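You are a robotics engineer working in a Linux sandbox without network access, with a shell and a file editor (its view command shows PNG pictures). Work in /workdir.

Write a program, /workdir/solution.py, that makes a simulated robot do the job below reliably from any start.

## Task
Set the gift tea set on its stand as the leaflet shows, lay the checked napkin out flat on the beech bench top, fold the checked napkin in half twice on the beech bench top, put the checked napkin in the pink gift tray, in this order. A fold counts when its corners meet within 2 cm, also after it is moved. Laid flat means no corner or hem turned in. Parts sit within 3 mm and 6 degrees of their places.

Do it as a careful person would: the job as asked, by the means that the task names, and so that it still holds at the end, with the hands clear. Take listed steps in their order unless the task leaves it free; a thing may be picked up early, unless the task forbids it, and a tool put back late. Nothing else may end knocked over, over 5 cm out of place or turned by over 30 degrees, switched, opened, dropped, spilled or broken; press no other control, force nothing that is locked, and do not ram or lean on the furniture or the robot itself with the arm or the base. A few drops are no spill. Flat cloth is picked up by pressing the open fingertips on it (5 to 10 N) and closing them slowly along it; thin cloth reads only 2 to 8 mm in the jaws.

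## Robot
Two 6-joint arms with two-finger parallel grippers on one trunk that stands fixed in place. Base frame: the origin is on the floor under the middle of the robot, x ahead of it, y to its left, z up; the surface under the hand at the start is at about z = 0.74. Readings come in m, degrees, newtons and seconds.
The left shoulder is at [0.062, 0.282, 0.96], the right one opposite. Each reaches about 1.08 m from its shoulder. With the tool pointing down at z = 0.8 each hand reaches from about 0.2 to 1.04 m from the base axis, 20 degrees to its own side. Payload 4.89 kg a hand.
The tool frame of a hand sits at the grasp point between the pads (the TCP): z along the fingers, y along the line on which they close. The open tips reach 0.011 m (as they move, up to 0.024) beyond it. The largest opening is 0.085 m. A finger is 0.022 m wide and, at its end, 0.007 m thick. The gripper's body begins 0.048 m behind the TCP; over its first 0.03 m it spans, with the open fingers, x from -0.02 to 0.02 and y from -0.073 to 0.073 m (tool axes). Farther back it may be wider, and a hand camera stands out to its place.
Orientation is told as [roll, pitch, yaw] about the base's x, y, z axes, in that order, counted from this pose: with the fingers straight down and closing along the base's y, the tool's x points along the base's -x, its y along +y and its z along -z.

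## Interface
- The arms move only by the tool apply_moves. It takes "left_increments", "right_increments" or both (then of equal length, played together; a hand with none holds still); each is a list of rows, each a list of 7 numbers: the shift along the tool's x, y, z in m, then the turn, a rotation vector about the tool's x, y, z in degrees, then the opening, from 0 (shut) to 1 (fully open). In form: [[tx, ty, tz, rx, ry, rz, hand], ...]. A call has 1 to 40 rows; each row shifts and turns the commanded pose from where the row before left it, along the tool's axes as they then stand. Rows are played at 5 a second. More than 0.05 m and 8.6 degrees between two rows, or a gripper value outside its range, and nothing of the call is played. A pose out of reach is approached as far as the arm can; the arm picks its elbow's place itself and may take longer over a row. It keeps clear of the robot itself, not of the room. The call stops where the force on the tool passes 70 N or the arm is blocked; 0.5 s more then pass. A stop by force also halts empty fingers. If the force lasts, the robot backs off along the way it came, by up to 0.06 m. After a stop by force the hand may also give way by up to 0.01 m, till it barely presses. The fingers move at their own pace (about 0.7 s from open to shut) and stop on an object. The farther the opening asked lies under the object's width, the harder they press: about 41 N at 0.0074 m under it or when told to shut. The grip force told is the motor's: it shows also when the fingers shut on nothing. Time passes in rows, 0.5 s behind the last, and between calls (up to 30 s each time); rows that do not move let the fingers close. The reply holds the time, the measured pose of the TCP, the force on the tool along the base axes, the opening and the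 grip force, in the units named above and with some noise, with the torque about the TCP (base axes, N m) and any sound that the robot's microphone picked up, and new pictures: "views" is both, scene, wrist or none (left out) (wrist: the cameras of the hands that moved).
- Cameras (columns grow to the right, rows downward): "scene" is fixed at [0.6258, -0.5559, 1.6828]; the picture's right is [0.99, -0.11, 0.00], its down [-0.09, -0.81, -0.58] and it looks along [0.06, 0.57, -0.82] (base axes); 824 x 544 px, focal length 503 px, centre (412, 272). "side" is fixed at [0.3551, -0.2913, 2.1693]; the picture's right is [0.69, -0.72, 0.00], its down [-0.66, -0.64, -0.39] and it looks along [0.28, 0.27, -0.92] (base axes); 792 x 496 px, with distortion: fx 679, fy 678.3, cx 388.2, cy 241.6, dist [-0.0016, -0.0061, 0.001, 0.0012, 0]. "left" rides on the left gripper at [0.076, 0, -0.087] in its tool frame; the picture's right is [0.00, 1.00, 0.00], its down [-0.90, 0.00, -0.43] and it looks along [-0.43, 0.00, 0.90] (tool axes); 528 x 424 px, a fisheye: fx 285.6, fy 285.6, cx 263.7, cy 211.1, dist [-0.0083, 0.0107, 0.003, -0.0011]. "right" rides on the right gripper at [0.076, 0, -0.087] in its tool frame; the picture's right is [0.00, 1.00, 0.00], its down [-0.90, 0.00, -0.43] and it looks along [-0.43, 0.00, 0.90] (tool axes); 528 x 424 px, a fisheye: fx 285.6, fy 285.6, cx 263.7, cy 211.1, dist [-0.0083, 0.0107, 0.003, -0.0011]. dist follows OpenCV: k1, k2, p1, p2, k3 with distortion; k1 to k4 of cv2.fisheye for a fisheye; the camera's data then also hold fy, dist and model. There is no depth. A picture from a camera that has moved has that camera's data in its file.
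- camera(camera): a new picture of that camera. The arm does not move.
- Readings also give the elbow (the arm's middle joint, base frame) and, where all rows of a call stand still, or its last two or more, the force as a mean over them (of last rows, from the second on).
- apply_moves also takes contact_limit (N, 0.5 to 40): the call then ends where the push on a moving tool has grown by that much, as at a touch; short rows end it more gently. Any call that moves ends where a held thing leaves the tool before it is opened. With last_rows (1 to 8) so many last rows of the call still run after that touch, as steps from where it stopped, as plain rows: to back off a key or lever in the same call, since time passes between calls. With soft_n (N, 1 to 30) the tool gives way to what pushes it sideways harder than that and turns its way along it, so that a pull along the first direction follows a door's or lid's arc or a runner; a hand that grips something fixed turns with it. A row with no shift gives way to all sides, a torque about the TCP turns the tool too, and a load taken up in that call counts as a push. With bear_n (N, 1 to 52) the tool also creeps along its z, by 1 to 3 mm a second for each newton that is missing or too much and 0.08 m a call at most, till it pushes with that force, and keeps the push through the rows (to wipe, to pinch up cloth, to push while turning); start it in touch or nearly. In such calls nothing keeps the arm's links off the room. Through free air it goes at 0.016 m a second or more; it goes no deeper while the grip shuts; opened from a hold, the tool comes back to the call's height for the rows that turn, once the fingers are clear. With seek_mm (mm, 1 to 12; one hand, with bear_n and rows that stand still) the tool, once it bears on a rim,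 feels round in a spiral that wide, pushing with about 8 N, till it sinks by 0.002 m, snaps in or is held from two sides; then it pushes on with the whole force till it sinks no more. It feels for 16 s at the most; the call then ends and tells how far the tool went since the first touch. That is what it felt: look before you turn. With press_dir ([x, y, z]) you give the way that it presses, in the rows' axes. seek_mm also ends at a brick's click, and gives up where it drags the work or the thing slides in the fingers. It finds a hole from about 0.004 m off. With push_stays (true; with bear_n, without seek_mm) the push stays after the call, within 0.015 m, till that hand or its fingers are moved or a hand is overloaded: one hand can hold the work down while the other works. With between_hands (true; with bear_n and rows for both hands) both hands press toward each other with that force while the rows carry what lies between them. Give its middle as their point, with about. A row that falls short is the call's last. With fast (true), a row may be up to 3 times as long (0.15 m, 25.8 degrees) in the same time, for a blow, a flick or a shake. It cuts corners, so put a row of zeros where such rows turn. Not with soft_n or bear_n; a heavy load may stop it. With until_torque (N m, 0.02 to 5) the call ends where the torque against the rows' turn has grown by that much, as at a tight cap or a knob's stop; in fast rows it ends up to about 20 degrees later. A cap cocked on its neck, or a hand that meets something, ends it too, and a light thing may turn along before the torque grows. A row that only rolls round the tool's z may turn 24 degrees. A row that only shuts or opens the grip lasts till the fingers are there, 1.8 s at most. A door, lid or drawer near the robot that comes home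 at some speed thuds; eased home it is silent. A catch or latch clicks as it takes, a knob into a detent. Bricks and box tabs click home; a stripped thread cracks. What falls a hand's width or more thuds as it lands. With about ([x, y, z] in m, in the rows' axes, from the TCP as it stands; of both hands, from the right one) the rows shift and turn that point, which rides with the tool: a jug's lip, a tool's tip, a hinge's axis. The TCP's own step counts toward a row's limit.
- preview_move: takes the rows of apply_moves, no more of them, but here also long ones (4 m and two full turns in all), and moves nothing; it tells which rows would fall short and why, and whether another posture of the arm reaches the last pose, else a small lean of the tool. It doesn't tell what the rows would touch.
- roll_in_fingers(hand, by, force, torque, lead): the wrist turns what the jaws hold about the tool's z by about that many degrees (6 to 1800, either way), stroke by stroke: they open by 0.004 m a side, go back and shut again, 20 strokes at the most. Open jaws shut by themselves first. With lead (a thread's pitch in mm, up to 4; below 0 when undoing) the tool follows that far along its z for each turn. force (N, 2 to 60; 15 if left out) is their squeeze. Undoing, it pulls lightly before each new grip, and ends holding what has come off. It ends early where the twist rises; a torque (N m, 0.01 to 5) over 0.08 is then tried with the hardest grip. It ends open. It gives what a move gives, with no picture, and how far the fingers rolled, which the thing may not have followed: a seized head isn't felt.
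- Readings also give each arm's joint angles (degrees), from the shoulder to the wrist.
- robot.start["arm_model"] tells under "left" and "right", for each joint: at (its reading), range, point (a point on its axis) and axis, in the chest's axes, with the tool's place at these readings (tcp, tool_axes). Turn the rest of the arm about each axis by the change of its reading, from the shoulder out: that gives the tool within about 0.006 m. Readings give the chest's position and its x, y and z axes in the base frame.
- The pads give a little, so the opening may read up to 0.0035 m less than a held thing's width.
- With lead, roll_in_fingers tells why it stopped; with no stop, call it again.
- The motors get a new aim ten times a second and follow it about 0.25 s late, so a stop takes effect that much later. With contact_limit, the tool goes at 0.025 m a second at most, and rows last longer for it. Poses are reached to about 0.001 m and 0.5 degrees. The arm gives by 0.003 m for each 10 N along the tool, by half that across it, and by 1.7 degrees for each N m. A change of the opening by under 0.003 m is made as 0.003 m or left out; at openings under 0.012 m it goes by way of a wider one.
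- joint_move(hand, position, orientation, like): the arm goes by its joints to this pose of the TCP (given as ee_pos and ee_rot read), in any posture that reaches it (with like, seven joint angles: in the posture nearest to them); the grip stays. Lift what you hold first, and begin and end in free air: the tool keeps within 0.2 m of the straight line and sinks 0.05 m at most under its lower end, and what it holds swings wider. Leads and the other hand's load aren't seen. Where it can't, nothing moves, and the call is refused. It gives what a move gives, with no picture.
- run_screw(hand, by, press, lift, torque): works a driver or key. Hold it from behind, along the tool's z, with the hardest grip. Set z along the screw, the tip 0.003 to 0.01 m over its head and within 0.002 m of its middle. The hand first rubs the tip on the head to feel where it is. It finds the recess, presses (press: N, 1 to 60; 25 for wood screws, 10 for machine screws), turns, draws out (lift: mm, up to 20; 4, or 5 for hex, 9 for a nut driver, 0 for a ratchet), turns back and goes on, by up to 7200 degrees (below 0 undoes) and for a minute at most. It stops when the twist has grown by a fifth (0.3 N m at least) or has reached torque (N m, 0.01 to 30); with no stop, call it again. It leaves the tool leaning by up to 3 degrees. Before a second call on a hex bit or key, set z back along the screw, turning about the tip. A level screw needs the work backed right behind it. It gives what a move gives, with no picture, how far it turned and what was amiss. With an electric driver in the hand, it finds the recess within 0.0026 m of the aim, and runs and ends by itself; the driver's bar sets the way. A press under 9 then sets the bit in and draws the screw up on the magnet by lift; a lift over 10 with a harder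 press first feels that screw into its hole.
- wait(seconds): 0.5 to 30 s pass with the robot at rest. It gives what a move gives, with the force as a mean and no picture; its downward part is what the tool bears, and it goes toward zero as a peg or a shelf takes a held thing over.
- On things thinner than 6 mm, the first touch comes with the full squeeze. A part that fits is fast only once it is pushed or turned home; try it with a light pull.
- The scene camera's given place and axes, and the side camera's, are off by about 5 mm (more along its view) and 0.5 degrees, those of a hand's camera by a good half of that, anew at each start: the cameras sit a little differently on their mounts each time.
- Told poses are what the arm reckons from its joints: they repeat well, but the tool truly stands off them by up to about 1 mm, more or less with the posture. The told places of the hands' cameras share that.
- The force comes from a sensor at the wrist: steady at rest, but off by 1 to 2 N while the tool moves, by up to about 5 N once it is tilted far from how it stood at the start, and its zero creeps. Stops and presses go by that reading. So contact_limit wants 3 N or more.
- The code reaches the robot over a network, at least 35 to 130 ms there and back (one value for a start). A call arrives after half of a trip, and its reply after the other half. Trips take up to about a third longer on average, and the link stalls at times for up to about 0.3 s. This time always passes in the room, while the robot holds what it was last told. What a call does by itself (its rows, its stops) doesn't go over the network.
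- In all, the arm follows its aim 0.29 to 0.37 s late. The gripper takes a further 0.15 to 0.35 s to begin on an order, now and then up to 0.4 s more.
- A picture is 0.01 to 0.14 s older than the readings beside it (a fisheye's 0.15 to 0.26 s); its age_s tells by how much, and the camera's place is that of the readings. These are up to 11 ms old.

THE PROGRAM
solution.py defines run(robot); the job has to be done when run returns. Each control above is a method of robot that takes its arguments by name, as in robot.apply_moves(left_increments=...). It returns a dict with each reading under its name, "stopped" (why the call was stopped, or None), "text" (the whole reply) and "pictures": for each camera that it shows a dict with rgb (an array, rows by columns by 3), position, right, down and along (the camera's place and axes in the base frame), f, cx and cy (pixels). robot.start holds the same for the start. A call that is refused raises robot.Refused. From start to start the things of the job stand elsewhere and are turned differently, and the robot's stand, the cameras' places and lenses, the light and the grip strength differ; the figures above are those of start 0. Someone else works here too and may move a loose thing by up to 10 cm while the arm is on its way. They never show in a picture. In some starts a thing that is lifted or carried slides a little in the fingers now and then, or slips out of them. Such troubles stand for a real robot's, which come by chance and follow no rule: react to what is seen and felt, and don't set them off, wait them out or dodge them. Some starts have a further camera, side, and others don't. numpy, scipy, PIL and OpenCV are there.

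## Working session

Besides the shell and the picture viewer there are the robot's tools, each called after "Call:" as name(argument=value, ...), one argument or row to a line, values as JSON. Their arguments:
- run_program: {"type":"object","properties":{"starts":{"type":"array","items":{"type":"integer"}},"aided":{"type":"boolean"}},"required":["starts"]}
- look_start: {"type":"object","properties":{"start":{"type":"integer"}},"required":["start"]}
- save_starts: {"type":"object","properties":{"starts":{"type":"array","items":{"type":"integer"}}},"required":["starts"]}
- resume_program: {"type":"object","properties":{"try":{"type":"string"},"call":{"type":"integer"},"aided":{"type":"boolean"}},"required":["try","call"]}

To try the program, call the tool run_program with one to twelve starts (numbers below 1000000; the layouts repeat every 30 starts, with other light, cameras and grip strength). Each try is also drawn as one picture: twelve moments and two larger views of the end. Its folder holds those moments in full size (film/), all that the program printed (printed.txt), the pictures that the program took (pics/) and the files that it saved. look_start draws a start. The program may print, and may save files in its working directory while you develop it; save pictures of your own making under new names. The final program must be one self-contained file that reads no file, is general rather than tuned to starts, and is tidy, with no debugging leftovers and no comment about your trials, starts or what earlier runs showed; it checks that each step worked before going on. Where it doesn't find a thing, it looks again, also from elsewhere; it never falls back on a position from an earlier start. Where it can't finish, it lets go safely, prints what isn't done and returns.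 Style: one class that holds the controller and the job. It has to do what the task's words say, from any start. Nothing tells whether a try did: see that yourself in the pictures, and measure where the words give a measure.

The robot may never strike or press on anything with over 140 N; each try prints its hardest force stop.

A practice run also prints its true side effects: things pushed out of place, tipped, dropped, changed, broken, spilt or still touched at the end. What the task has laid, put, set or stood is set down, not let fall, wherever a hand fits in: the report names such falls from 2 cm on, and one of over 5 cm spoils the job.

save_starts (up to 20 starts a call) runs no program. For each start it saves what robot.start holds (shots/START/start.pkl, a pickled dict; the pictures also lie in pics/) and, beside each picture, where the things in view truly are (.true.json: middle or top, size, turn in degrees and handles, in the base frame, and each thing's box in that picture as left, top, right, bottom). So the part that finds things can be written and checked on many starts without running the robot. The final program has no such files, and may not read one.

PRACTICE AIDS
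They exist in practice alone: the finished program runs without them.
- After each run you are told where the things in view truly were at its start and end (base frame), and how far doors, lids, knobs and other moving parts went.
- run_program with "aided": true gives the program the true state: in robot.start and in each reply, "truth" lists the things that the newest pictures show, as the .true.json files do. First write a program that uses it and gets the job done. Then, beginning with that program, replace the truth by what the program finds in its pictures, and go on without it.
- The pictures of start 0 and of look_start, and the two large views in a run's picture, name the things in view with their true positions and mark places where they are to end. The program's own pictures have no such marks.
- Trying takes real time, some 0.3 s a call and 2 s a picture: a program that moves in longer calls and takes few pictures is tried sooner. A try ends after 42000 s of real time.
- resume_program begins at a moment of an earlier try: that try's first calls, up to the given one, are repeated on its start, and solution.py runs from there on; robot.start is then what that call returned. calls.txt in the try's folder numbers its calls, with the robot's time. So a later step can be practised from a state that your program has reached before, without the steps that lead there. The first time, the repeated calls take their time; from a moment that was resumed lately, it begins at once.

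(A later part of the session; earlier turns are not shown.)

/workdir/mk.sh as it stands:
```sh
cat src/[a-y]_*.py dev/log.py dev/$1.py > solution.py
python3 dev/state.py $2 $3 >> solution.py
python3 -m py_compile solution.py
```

Call:
run_program(
  starts=[17,18,21,22,23,26,27,28,29],
  aided=true,
)

```text
start 17: the program ran to its end; ended at 498 s after 230 calls; force stops 0; side effects: none; picture: runs/044_start17/film.png
truly, at the start (base frame, m): tea set stand middle [0.534, 0.408, 0.747], turned 62.0 degrees; gift teapot middle [0.779, 0.473, 0.777], turned -133.0 degrees; coiled teapot lid middle [0.752, 0.343, 0.759], turned -90.0 degrees; gift teacup middle [0.78, 0.287, 0.764], turned 13.0 degrees; gift teacup middle [0.724, 0.392, 0.764], turned -140.0 degrees; gift teacup middle [0.667, 0.483, 0.764], turned 175.0 degrees; gift teacup middle [0.685, 0.25, 0.752], turned 8.0 degrees; checked napkin middle [0.722, 0.061, 0.757], its own corners [[0.654, 0.036, 0.741], [0.774, 0.036, 0.741], [0.825, 0.091, 0.745], [0.631, 0.138, 0.741]], 28% lying open; beech bench top top [0.83, 0.295, 0.74], turned -90.0 degrees; tray top [0.594, -0.17, 0.744], turned -84.0 degrees; pink gift tray middle [0.594, -0.17, 0.751], turned -84.0 degrees; board of tea things middle [0.72, 0.395, 0.746], turned -90.0 degrees
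truly, at the end (base frame, m): tea set stand middle [0.534, 0.408, 0.747], turned 62.0 degrees; gift teapot middle [0.515, 0.423, 0.774], turned 62.0 degrees; coiled teapot lid middle [0.513, 0.419, 0.8], turned -79.0 degrees; gift teacup middle [0.596, 0.458, 0.761], turned 62.0 degrees; gift teacup middle [0.573, 0.416, 0.761], turned 62.0 degrees; gift teacup middle [0.551, 0.373, 0.761], turned 60.0 degrees; gift teacup middle [0.528, 0.33, 0.761], turned 63.0 degrees; checked napkin middle [0.722, 0.061, 0.757], its own corners [[0.654, 0.036, 0.741], [0.774, 0.036, 0.741], [0.825, 0.091, 0.745], [0.631, 0.138, 0.741]], 28% lying open; beech bench top top [0.83, 0.295, 0.74], turned -90.0 degrees; tray top [0.594, -0.17, 0.744], turned -84.0 degrees; board of tea things middle [0.72, 0.395, 0.746], turned -90.0 degrees; pink gift tray middle [0.594, -0.17, 0.751], turned -84.0 degrees

start 18: the program ran to its end; ended at 404 s after 197 calls; force stops 0; side effects: none; picture: runs/044_start18/film.png
truly, at the start (base frame, m): tea set stand middle [0.493, 0.326, 0.747], turned -82.0 degrees; gift teapot middle [0.702, 0.278, 0.777], turned -90.0 degrees; coiled teapot lid middle [0.702, 0.193, 0.759], turned -90.0 degrees; gift teacup middle [0.621, 0.348, 0.764], turned -49.0 degrees; gift teacup middle [0.634, 0.275, 0.764], turned -90.0 degrees; gift teacup middle [0.767, 0.34, 0.753], turned 87.0 degrees; gift teacup middle [0.606, 0.174, 0.764], turned -117.0 degrees; checked napkin middle [0.615, -0.024, 0.757], its own corners [[0.556, -0.03, 0.742], [0.649, -0.085, 0.741], [0.736, -0.026, 0.741], [0.523, 0.063, 0.741]], 34% lying open; beech bench top top [0.78, 0.145, 0.74], turned -90.0 degrees; tray top [0.563, -0.322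, 0.744], turned -87.0 degrees; board of tea things middle [0.67, 0.245, 0.746], turned -90.0 degrees; pink gift tray middle [0.563, -0.322, 0.751], turned -87.0 degrees; tea set leaflet middle [0.95, 0.21, 0.873], turned -96.0 degrees
truly, at the end (base frame, m): tea set stand middle [0.493, 0.326, 0.747], turned -82.0 degrees; gift teapot middle [0.517, 0.325, 0.774], turned -82.0 degrees; coiled teapot lid middle [0.516, 0.33, 0.8], turned -170.0 degrees; gift teacup middle [0.451, 0.391, 0.761], turned -81.0 degrees; gift teacup middle [0.458, 0.344, 0.761], turned -81.0 degrees; gift teacup middle [0.471, 0.249, 0.761], turned -81.0 degrees; gift teacup middle [0.464, 0.297, 0.761], turned -81.0 degrees; checked napkin middle [0.615, -0.024, 0.757], its own corners [[0.556, -0.03, 0.742], [0.649, -0.085, 0.741], [0.736, -0.026, 0.741], [0.523, 0.063, 0.741]], 34% lying open; beech bench top top [0.78, 0.145, 0.74], turned -90.0 degrees; tray top [0.563, -0.322, 0.744], turned -87.0 degrees; pink gift tray middle [0.563, -0.322, 0.751], turned -87.0 degrees; board of tea things middle [0.67, 0.245, 0.746], turned -90.0 degrees

start 21: the program ran to its end; ended at 471 s after 219 calls; force stops 0; side effects: none; picture: runs/044_start21/film.png
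truly, at the start (base frame, m): tea set stand middle [0.573, 0.371, 0.747], turned -89.0 degrees; gift teapot middle [0.785, 0.311, 0.777], turned 174.0 degrees; coiled teapot lid middle [0.752, 0.243, 0.759], turned -90.0 degrees; gift teacup middle [0.783, 0.404, 0.764], turned -130.0 degrees; gift teacup middle [0.688, 0.182, 0.764], turned -102.0 degrees; gift teacup middle [0.668, 0.274, 0.764], turned -180.0 degrees; gift teacup middle [0.758, 0.167, 0.756], turned -106.0 degrees; checked napkin middle [0.628, -0.045, 0.756], its own corners [[0.578, -0.055, 0.741], [0.675, -0.065, 0.741], [0.724, -0.022, 0.741], [0.519, 0.03, 0.741]], 30% lying open; beech bench top top [0.83, 0.195, 0.74], turned -90.0 degrees; tray top [0.613, -0.266, 0.744], turned -109.0 degrees; board of tea things middle [0.72, 0.295, 0.746], turned -90.0 degrees; pink gift tray middle [0.613, -0.266, 0.751], turned -109.0 degrees; tea set leaflet middle [1.002, 0.153, 0.873], turned -108.0 degrees
truly, at the end (base frame, m): tea set stand middle [0.573, 0.371, 0.747], turned -89.0 degrees; gift teapot middle [0.598, 0.367, 0.774], turned -89.0 degrees; coiled teapot lid middle [0.598, 0.371, 0.8], turned -180.0 degrees; gift teacup middle [0.541, 0.393, 0.761], turned -88.0 degrees; gift teacup middle [0.542, 0.345, 0.761], turned -89.0 degrees; gift teacup middle [0.539, 0.44, 0.761], turned -90.0 degrees; gift teacup middle [0.543, 0.297, 0.761], turned -88.0 degrees; checked napkin middle [0.628, -0.045, 0.756], its own corners [[0.578, -0.055, 0.741], [0.675, -0.065, 0.741], [0.724, -0.022, 0.741], [0.519, 0.03, 0.741]], 30% lying open; beech bench top top [0.83, 0.195, 0.74], turned -90.0 degrees; tray top [0.613, -0.266, 0.744], turned -109.0 degrees; pink gift tray middle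 [0.613, -0.266, 0.751], turned -109.0 degrees; board of tea things middle [0.72, 0.295, 0.746], turned -90.0 degrees

start 22: the program ran to its end; ended at 415 s after 196 calls; force stops 0; side effects: none; picture: runs/044_start22/film.png
truly, at the start (base frame, m): tea set stand middle [0.372, 0.241, 0.747], turned -76.0 degrees; gift teapot middle [0.591, 0.231, 0.777], turned -86.0 degrees; coiled teapot lid middle [0.597, 0.146, 0.759], turned -86.0 degrees; gift teacup middle [0.496, 0.302, 0.764], turned -134.0 degrees; gift teacup middle [0.597, 0.085, 0.764], turned 23.0 degrees; gift teacup middle [0.6, 0.3, 0.764], turned -75.0 degrees; gift teacup middle [0.467, 0.138, 0.752], turned -78.0 degrees; checked napkin middle [0.54, -0.134, 0.76], its own corners [[0.451, -0.153, 0.746], [0.564, -0.163, 0.748], [0.617, -0.162, 0.741], [0.476, -0.044, 0.741]], 26% lying open; beech bench top top [0.68, 0.095, 0.74], turned -90.0 degrees; tray top [0.445, -0.364, 0.744], turned -109.0 degrees; board of tea things middle [0.561, 0.196, 0.746], turned -86.0 degrees; pink gift tray middle [0.445, -0.364, 0.751], turned -109.0 degrees; tea set leaflet middle [0.874, 0.099, 0.873], turned -89.0 degrees
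truly, at the end (base frame, m): tea set stand middle [0.372, 0.241, 0.747], turned -76.0 degrees; gift teapot middle [0.397, 0.242, 0.774], turned -76.0 degrees; coiled teapot lid middle [0.395, 0.246, 0.8], turned 161.0 degrees; gift teacup middle [0.324, 0.302, 0.761], turned -75.0 degrees; gift teacup middle [0.359, 0.162, 0.761], turned -76.0 degrees; gift teacup middle [0.348, 0.209, 0.761], turned -77.0 degrees; gift teacup middle [0.336, 0.255, 0.761], turned -76.0 degrees; checked napkin middle [0.54, -0.134, 0.76], its own corners [[0.451, -0.153, 0.746], [0.564, -0.163, 0.748], [0.617, -0.162, 0.741], [0.476, -0.044, 0.741]], 26% lying open; beech bench top top [0.68, 0.095, 0.74], turned -90.0 degrees; tray top [0.445, -0.364, 0.744], turned -109.0 degrees; pink gift tray middle [0.445, -0.364, 0.751], turned -109.0 degrees; board of tea things middle [0.561, 0.196, 0.746], turned -86.0 degrees

start 23: the program ran to its end; ended at 374 s after 176 calls; force stops 0; side effects: none; picture: runs/044_start23/film.png
truly, at the start (base frame, m): tea set stand middle [0.501, 0.252, 0.747], turned -93.0 degrees; gift teapot middle [0.699, 0.281, 0.777], turned 6.0 degrees; coiled teapot lid middle [0.702, 0.143, 0.759], turned -90.0 degrees; gift teacup middle [0.634, 0.283, 0.764], turned -90.0 degrees; gift teacup middle [0.616, 0.113, 0.764], turned -64.0 degrees; gift teacup middle [0.634, 0.167, 0.764], turned -90.0 degrees; gift teacup middle [0.725, 0.085, 0.764], turned -142.0 degrees; checked napkin middle [0.693, -0.086, 0.757], its own corners [[0.639, -0.096, 0.741], [0.746, -0.098, 0.742], [0.794, -0.06, 0.741], [0.593, -0.013, 0.741]], 28% lying open; beech bench top top [0.78, 0.095, 0.74], turned -90.0 degrees; tray top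 [0.623, -0.31, 0.744], turned -92.0 degrees; board of tea things middle [0.67, 0.195, 0.746], turned -90.0 degrees; pink gift tray middle [0.623, -0.31, 0.751], turned -92.0 degrees; tea set leaflet middle [0.996, 0.077, 0.873], turned -91.0 degrees
truly, at the end (base frame, m): tea set stand middle [0.501, 0.252, 0.747], turned -93.0 degrees; gift teapot middle [0.525, 0.246, 0.774], turned -92.0 degrees; coiled teapot lid middle [0.525, 0.252, 0.8], turned 168.0 degrees; gift teacup middle [0.473, 0.325, 0.761], turned -93.0 degrees; gift teacup middle [0.468, 0.228, 0.761], turned -93.0 degrees; gift teacup middle [0.471, 0.277, 0.761], turned -93.0 degrees; gift teacup middle [0.465, 0.181, 0.761], turned -93.0 degrees; checked napkin middle [0.693, -0.086, 0.757], its own corners [[0.639, -0.096, 0.741], [0.746, -0.098, 0.742], [0.794, -0.06, 0.741], [0.593, -0.013, 0.741]], 28% lying open; beech bench top top [0.78, 0.095, 0.74], turned -90.0 degrees; tray top [0.623, -0.31, 0.744], turned -92.0 degrees; pink gift tray middle [0.623, -0.31, 0.751], turned -92.0 degrees; board of tea things middle [0.67, 0.194, 0.746], turned -90.0 degrees

start 26: the program ran to its end; ended at 427 s after 204 calls; force stops 0; side effects: none; picture: runs/044_start26/film.png
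truly, at the start (base frame, m): tea set stand middle [0.489, 0.256, 0.747], turned 97.0 degrees; gift teapot middle [0.714, 0.271, 0.777], turned 44.0 degrees; coiled teapot lid middle [0.702, 0.193, 0.759], turned -90.0 degrees; gift teacup middle [0.752, 0.365, 0.757], turned 116.0 degrees; gift teacup middle [0.636, 0.336, 0.764], turned -95.0 degrees; gift teacup middle [0.704, 0.134, 0.764], turned -37.0 degrees; gift teacup middle [0.6, 0.248, 0.764], turned -136.0 degrees; checked napkin middle [0.684, -0.068, 0.757], its own corners [[0.627, -0.074, 0.741], [0.728, -0.093, 0.741], [0.792, -0.044, 0.741], [0.597, 0.027, 0.741]], 29% lying open; beech bench top top [0.78, 0.145, 0.74], turned -90.0 degrees; tray top [0.557, -0.307, 0.744], turned -69.0 degrees; pink gift tray middle [0.557, -0.307, 0.751], turned -69.0 degrees; board of tea things middle [0.67, 0.245, 0.746], turned -90.0 degrees
truly, at the end (base frame, m): tea set stand middle [0.489, 0.256, 0.747], turned 97.0 degrees; gift teapot middle [0.464, 0.258, 0.774], turned 97.0 degrees; coiled teapot lid middle [0.465, 0.254, 0.8], turned -38.0 degrees; gift teacup middle [0.511, 0.332, 0.761], turned 96.0 degrees; gift teacup middle [0.524, 0.237, 0.761], turned 98.0 degrees; gift teacup middle [0.517, 0.285, 0.761], turned 96.0 degrees; gift teacup middle [0.53, 0.189, 0.761], turned 97.0 degrees; checked napkin middle [0.684, -0.068, 0.757], its own corners [[0.627, -0.074, 0.741], [0.728, -0.093, 0.741], [0.792, -0.044, 0.741], [0.597, 0.027, 0.741]], 29% lying open; beech bench top top [0.78, 0.145, 0.74], turned -90.0 degrees; tray top [0.557, -0.307, 0.744], turned -69.0 degrees; pink gift tray middle [0.557, -0.307, 0.751], turned -69.0 degrees; board of tea things middle [0.67, 0.245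, 0.746], turned -90.0 degrees

start 27: the program ran to its end; ended at 423 s after 199 calls; force stops 0; side effects: none; picture: runs/044_start27/film.png
truly, at the start (base frame, m): tea set stand middle [0.408, 0.178, 0.747], turned -90.0 degrees; gift teapot middle [0.626, 0.315, 0.777], turned 117.0 degrees; coiled teapot lid middle [0.602, 0.193, 0.759], turned -90.0 degrees; gift teacup middle [0.487, 0.215, 0.756], turned -168.0 degrees; gift teacup middle [0.564, 0.24, 0.764], turned 144.0 degrees; gift teacup middle [0.653, 0.205, 0.757], turned -101.0 degrees; gift teacup middle [0.532, 0.148, 0.764], turned -123.0 degrees; checked napkin middle [0.472, -0.029, 0.757], its own corners [[0.416, -0.048, 0.741], [0.518, -0.054, 0.743], [0.573, -0.01, 0.741], [0.384, 0.059, 0.741]], 29% lying open; beech bench top top [0.68, 0.145, 0.74], turned -90.0 degrees; tray top [0.428, -0.291, 0.744], turned -84.0 degrees; board of tea things middle [0.57, 0.245, 0.746], turned -90.0 degrees; pink gift tray middle [0.428, -0.291, 0.751], turned -84.0 degrees; tea set leaflet middle [0.864, 0.136, 0.873], turned -75.0 degrees
truly, at the end (base frame, m): tea set stand middle [0.408, 0.178, 0.747], turned -90.0 degrees; gift teapot middle [0.433, 0.174, 0.774], turned -89.0 degrees; coiled teapot lid middle [0.433, 0.178, 0.8], turned -172.0 degrees; gift teacup middle [0.376, 0.25, 0.761], turned -89.0 degrees; gift teacup middle [0.376, 0.154, 0.761], turned -90.0 degrees; gift teacup middle [0.376, 0.105, 0.761], turned -90.0 degrees; gift teacup middle [0.377, 0.201, 0.761], turned -90.0 degrees; checked napkin middle [0.472, -0.029, 0.757], its own corners [[0.416, -0.048, 0.741], [0.518, -0.054, 0.743], [0.573, -0.01, 0.741], [0.384, 0.059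, 0.741]], 29% lying open; beech bench top top [0.68, 0.145, 0.74], turned -90.0 degrees; tray top [0.428, -0.291, 0.744], turned -84.0 degrees; pink gift tray middle [0.428, -0.291, 0.751], turned -84.0 degrees; board of tea things middle [0.57, 0.245, 0.746], turned -90.0 degrees

start 28: the program ran to its end; ended at 535 s after 246 calls; force stops 0; side effects: none; picture: runs/044_start28/film.png
truly, at the start (base frame, m): tea set stand middle [0.428, 0.209, 0.747], turned 63.0 degrees; gift teapot middle [0.673, 0.247, 0.777], turned 81.0 degrees; coiled teapot lid middle [0.652, 0.143, 0.759], turned -90.0 degrees; gift teacup middle [0.607, 0.299, 0.764], turned -57.0 degrees; gift teacup middle [0.565, 0.219, 0.764], turned 109.0 degrees; gift teacup middle [0.559, 0.102, 0.764], turned -131.0 degrees; gift teacup middle [0.68, 0.067, 0.757], turned -21.0 degrees; checked napkin middle [0.522, -0.105, 0.757], its own corners [[0.467, -0.111, 0.742], [0.541, -0.181, 0.742], [0.617, -0.102, 0.741], [0.444, -0.004, 0.741]], 28% lying open; beech bench top top [0.73, 0.095, 0.74], turned -90.0 degrees; tray top [0.522, -0.372, 0.744], turned -102.0 degrees; board of tea things middle [0.62, 0.195, 0.746], turned -90.0 degrees; pink gift tray middle [0.522, -0.372, 0.751], turned -102.0 degrees; tea set leaflet middle [0.928, -0.029, 0.873], turned -83.0 degrees
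truly, at the end (base frame, m): tea set stand middle [0.428, 0.209, 0.747], turned 63.0 degrees; gift teapot middle [0.408, 0.224, 0.774], turned 63.0 degrees; coiled teapot lid middle [0.407, 0.221, 0.8], turned -36.0 degrees; gift teacup middle [0.468, 0.218, 0.761], turned 63.0 degrees; gift teacup middle [0.425, 0.132, 0.761], turned 62.0 degrees; gift teacup middle [0.446, 0.174, 0.761], turned 62.0 degrees; gift teacup middle [0.489, 0.261, 0.761], turned 63.0 degrees; checked napkin middle [0.522, -0.105, 0.757], its own corners [[0.467, -0.111, 0.742], [0.541, -0.181, 0.742], [0.617, -0.102, 0.741], [0.444, -0.004, 0.741]], 28% lying open; beech bench top top [0.73, 0.095, 0.74], turned -90.0 degrees; tray top [0.522, -0.372, 0.744], turned -102.0 degrees; pink gift tray middle [0.522, -0.372, 0.751], turned -102.0 degrees; board of tea things middle [0.621, 0.194, 0.746], turned -90.0 degrees

start 29: the program ran to its end; ended at 435 s after 216 calls; force stops 0; side effects: none; picture: runs/044_start29/film.png
truly, at the start (base frame, m): tea set stand middle [0.438, 0.268, 0.747], turned 81.0 degrees; gift teapot middle [0.652, 0.328, 0.777], turned -90.0 degrees; coiled teapot lid middle [0.652, 0.243, 0.759], turned -90.0 degrees; gift teacup middle [0.677, 0.399, 0.764], turned 114.0 degrees; gift teacup middle [0.702, 0.223, 0.757], turned 107.0 degrees; gift teacup middle [0.704, 0.347, 0.756], turned -10.0 degrees; gift teacup middle [0.577, 0.257, 0.764], turned 175.0 degrees; checked napkin middle [0.649, 0.015, 0.759], its own corners [[0.573, 0.002, 0.742], [0.685, -0.045, 0.762], [0.756, 0.028, 0.741], [0.583, 0.111, 0.741]], 27% lying open; beech bench top top [0.73, 0.195, 0.74], turned -90.0 degrees; tray top [0.495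, -0.209, 0.744], turned -88.0 degrees; board of tea things middle [0.62, 0.295, 0.746], turned -90.0 degrees; pink gift tray middle [0.495, -0.209, 0.751], turned -88.0 degrees; tea set leaflet middle [0.95, 0.128, 0.873], turned -104.0 degrees
truly, at the end (base frame, m): tea set stand middle [0.438, 0.268, 0.747], turned 81.0 degrees; gift teapot middle [0.414, 0.277, 0.774], turned 81.0 degrees; coiled teapot lid middle [0.414, 0.273, 0.8], turned -41.0 degrees; gift teacup middle [0.481, 0.335, 0.761], turned 80.0 degrees; gift teacup middle [0.466, 0.24, 0.761], turned 81.0 degrees; gift teacup middle [0.473, 0.288, 0.761], turned 80.0 degrees; gift teacup middle [0.458, 0.193, 0.761], turned 83.0 degrees; checked napkin middle [0.649, 0.015, 0.759], its own corners [[0.573, 0.002, 0.742], [0.685, -0.045, 0.762], [0.756, 0.028, 0.741], [0.583, 0.111, 0.741]], 27% lying open; beech bench top top [0.73, 0.195, 0.74], turned -90.0 degrees; tray top [0.495, -0.209, 0.744], turned -88.0 degrees; board of tea things middle [0.62, 0.295, 0.746], turned -90.0 degrees; pink gift tray middle [0.495, -0.209, 0.751], turned -88.0 degrees
```

```bash
cd /workdir && grep -c TROUBLE runs/044*/log.txt | tr '\n' ' '; grep -h TROUBLE runs/044*/log.txt | cut -c1-120; ls runs | sed -E 's/_start/ /' | awk '{a[$1]=a[$1]" "$2} END{for(k in a) print k":"a[k]}' | sort | tail -18; for f in runs/03[5-9]*/log.txt runs/040*/log.txt; do echo "== $f"; grep -E "NAP|variant|VAR" $f | grep -v "NAP flat" | sed -E 's/\[\[.*\]\] //' | cut -d' ' -f2- | cut -c1-90 | tr '\n' ';' | cut -c1-700; echo; done; cat dev/xv.sh dev/x4.py
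```

```text
runs/044_start17/log.txt:2 runs/044_start18/log.txt:0 runs/044_start21/log.txt:1 runs/044_start22/log.txt:0 runs/044_start23/log.txt:0 runs/044_start26/log.txt:1 runs/044_start27/log.txt:1 runs/044_start28/log.txt:2 runs/044_start29/log.txt:0 121.7 #51 TROUBLE a move was stopped: stopped in row 5 (left hand): the held thing left the tool; the commanded pose is 
245.4 #104 TROUBLE a move was stopped: stopped in row 26 (left hand): the held thing left the tool; the commanded pose i
165.3 #73 TROUBLE the cup has moved
335.1 #156 TROUBLE a move was stopped: stopped in row 11 (left hand): the held thing left the tool; the commanded pose i
264.8 #125 TROUBLE the cup has moved
171.4 #73 TROUBLE the cup has moved
344.1 #152 TROUBLE a move was stopped: stopped in row 11 (left hand): the held thing left the tool; the commanded pose i
027: 0 11 19 24 25 7
028: 0 11 19 22 24 25 7 8
029: 22
030: 22
031: 22
032: 22
033: 22
034: 22
035: 22
036: 22
037: 22
038: 22
039: 0 13 19 2 24 25 28 7
040: 0
041: 0 3 4 7
042: 0 11 15 19 20 24 25 3 7 8
043: 1 10 12 13 14 16 2 5 6 9
044: 17 18 21 22 23 26 27 28 29
== runs/035_start22/log.txt
#130 NAP shut [0.004, 0.0033] [4, 15, 218, 220, 221, 223] 0.4;#133 NAP at [5, 14, 221, 222, 223, 224] 0.4;#136 NAP st 0 [0.0036, 0.0033] [14, 18, 23, 31, 32, 43] 0.08;#138 NAP st 3 [0.0036, 0.0033] [14, 20, 24, 30, 33, 43] 0.08;#139 NAP at [13, 19, 23, 30, 32, 42] 0.08;#142 NAP st 0 [0.0036, 0.0033] [9, 20, 24, 27, 37, 45] 0.2;#144 NAP st 3 [0.004, 0.0033] [9, 11, 17, 25, 30, 39] 0.23;#146 NAP released [8, 10, 16, 26, 31, 38] 0.25;#149 Traceback (most recent call last):  File "solution.py", line 1195, in run    try: mai;

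== runs/036_start22/log.txt
#128 NAP shut [0.0043, 0.0099] [5, 31, 191, 193, 209, 211] 0.37;#131 NAP st [0.0043, 0.0092] [3, 15, 16, 43, 43, 47] 0.08;#133 NAP st [0.0043, 0.0092] [10, 11, 18, 43, 43, 53] 0.22;#135 NAP released [10, 11, 16, 39, 41, 49] 0.27;#138 Traceback (most recent call last):  File "solution.py", line 1195, in run    try: mai;

== runs/037_start22/log.txt
#128 NAP shut [0.0033, 0.0026] [5, 16, 217, 219, 220, 223] 0.4;#131 NAP st [0.0033, 0.0026] [7, 12, 13, 15, 19, 20] 0.08;#133 NAP st [0.0033, 0.0033] [5, 9, 9, 9, 10, 14] 0.21;#135 NAP released [5, 9, 9, 10, 11, 15] 0.25;

== runs/038_start22/log.txt
#129 NAP shut [0.004, 0.0036] [6, 14, 219, 220, 221, 222] 0.4;#132 NAP st [0.0033, 0.0036] [12, 13, 21, 28, 31, 43] 0.07;#134 NAP st [0.0036, 0.0036] [12, 12, 19, 29, 34, 45] 0.22;#136 NAP released [11, 12, 19, 29, 34, 45] 0.27;#139 Traceback (most recent call last):  File "solution.py", line 1195, in run    try: mai;

== runs/039_start0/log.txt
#77 NAP released [7, 17, 277, 283, 289, 295] 0.49;#91 NAP released [11, 16, 16, 24, 38, 39] 0.27;

== runs/039_start13/log.txt

== runs/039_start19/log.txt
#116 NAP released [3, 10, 279, 282, 288, 291] 0.5;#129 NAP released [9, 9, 11, 18, 19, 27] 0.26;

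== runs/039_start2/log.txt
#101 NAP released [19, 27, 279, 283, 286, 292] 0.52;#115 NAP released [16, 18, 20, 28, 30, 43] 0.29;#202 NAP released [7, 15, 273, 275, 287, 289] 0.48;#225 Traceback (most recent call last):  File "solution.py", line 1195, in run    try: mai;

== runs/039_start24/log.txt
#94 NAP released [3, 14, 280, 283, 292, 295] 0.48;

== runs/039_start25/log.txt
#135 NAP released [5, 17, 279, 280, 290, 291] 0.49;#149 NAP released [6, 11, 12, 18, 21, 25] 0.25;#171 NAP loaded [19, 25, 26, 30, 33, 42] 0.24;#173 Traceback (most recent call last):  File "solution.py", line 1195, in run    try: mai;

== runs/039_start28/log.txt
#163 NAP released [5, 22, 278, 283, 288, 293] 0.51;#176 NAP released [4, 35, 35, 36, 39, 40] 0.28;#312 NAP released [14, 27, 271, 271, 292, 293] 0.49;#325 NAP released [13, 14, 20, 30, 30, 37] 0.27;#347 NAP loaded [7, 36, 37, 60, 82, 85] 0.27;#349 Traceback (most recent call last):  File "solution.py", line 1195, in run    try: mai;

== runs/039_start7/log.txt
#130 NAP released [10, 12, 275, 283, 284, 292] 0.51;#144 NAP released [8, 9, 11, 11, 14, 17] 0.25;#166 NAP loaded [8, 14, 15, 20, 22, 29] 0.25;#168 Traceback (most recent call last):  File "solution.py", line 1195, in run    try: mai;

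== runs/040_start0/log.txt
#72 NAP --down (-144,-144,9) (140,-140,1) (152,141,8) (-133,143,1) [] top 11 [45.3, 45.9];#74 NAP shut (-132,-140,9) (122,-137,1) (130,147,8) (-108,147,1) [] top 20 [2.1, 2.4];#77 NAP hang (0,-138,58) (13,-132,63) (26,147,67) (-6,139,81) [15, 37] top 205 [2.1, 2.4];#79 NAP laid (-134,-138,7) (-118,-128,1) (-98,160,1) (-108,149,1) [15, 20] top 24 [2.1, 2.;#83 NAP left (-107,-134,6) (-97,-125,1) (-71,161,1) (-74,152,3) [10, 14] top 22 [65.7, 66.;#87 NAP sides [0.289 0.141 0.301 0.151] lack [0.    0.007 0.014 0.003] bay 0.004;#90 NAP --down (-142,95,6) (-133,85,1) (153,59,1) (144,62,3) [10, 14] top 22 [46.5, 45.9];#92 NAP shut (-124,94,5) (-114,83,1) (134,55,1) (123,57,5) [12, 15] top 23 [7.2, 

# sh dev/xv.sh FILE RUN CALL 'VARIANTS'
cd /workdir; cp dev/$1.py dev/xx.py; echo "VARIANTS=$4" >> dev/xx.py; sh mk.sh xx $2 $3
class Dev(Dev):
    def rel(j,label,ahead,origin=None):
        j.note(j.robot.camera(camera='scene')); nap=j.seen_truth.get('checked napkin')
        if not nap: return
        n=nap[0]; C=np.array(n['own_corners']); s=np.cross(UP,ahead)
        if origin is None: origin=np.mean([j.pose(h)[0]+TIP*j.pose(h)[1][:,2] for h in SIDE],0)
        f=lambda C:' '.join('(%d,%d,%d)'%(1000*(o-origin)@ahead,1000*(o-origin)@s,1000*o[2]-740) for o in C)
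        D=sorted(round(1000*np.linalg.norm(a-b)) for a,b in itertools.combinations(C,2))
        j.log('NAP',label,f(C),[d for d in D if d<100],'top',round(1000*n['top_z']-740),[round(j.width(h)*1000,1) for h in SIDE])
    def iron(j,station,ahead,flap,drag):
        op=0.066/JAWS
        def at(p,A,d,z): return j.touching(level(p+TIP*A[:,2]+(d+0.033)*ahead,BENCH+z),A,op)
        j.move({h:[j.to(*at(p,A,0,0.012),op,5),j.to(rows=2),j.to(*at(p,A,flap-0.008,0.009),rows=4)] for h,(p,A) in station.items()})
        j.move({h:[j.to(rows=4),j.to(j.pose(h)[0]+drag*ahead,rows=5)] for h in station},bear_n=5)
        j.move({h:[j.to(j.pose(h)[0]+0.07*UP,rows=5)] for h in station})
    def fold(j,points,first):
        global RIDGE
        V=VARIANTS[1-first]; RIDGE=V.get('ridge',0.07)
        down,stations,ahead=j.plan_fold(points,*(((0,1),V.get('insets',(0.028,0.028))) if first else ((0,),V.get('insets',(0.02,0.042)))))
        j.travel({h:(p+0.03*UP,A) for h,(p,A) in down.items()},RIDGE/JAWS,BENCH+0.07)
        j.move({h:[j.to(p,rows=3)] for h,(p,_) in down.items()},0.03); j.rel('--down',ahead)
        j.move({h:[j.to(rows=4),j.to(opening=0.12,rows=V.get('rows',6)),j.to(opening=0)] for h in SIDE},bear_n=V.get('force',7)); j.rel('shut',ahead)
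        j.follow(stations[:4],0.02); j.move({h:[j.to(rows=3)] for h in SIDE}); j.rel('hang',ahead)
        j.follow(stations[4:],0.015); j.rel('laid',ahead); o=np.mean([j.pose(h)[0]+TIP*j.pose(h)[1][:,2] for h in SIDE],0)
        if V.get('iron'): j.iron(stations[-1],ahead,RIDGE/2,V['iron'])
        else: j.leave(stations[-1],ahead)
        j.rel('left',ahead,o); j.napkin=o
        sh=j.quadrangle(j.see_napkin()); k=np.argmax((sh["points"]+np.roll(sh["points"],-1,0))@ahead)
        j.log('NAP sides',np.roll(sh['sides'],-k).round(3),'lack',np.roll(sh['lack'],-k).round(3),'bay %.3f'%sh['bay'])
        return np.roll(sh['points'],-k,0)
def main(j):
    j.tag='cloth'; P=j.quadrangle(j.see_napkin())['points']
    P=j.fold(P,True); P=j.fold(P,False)
```

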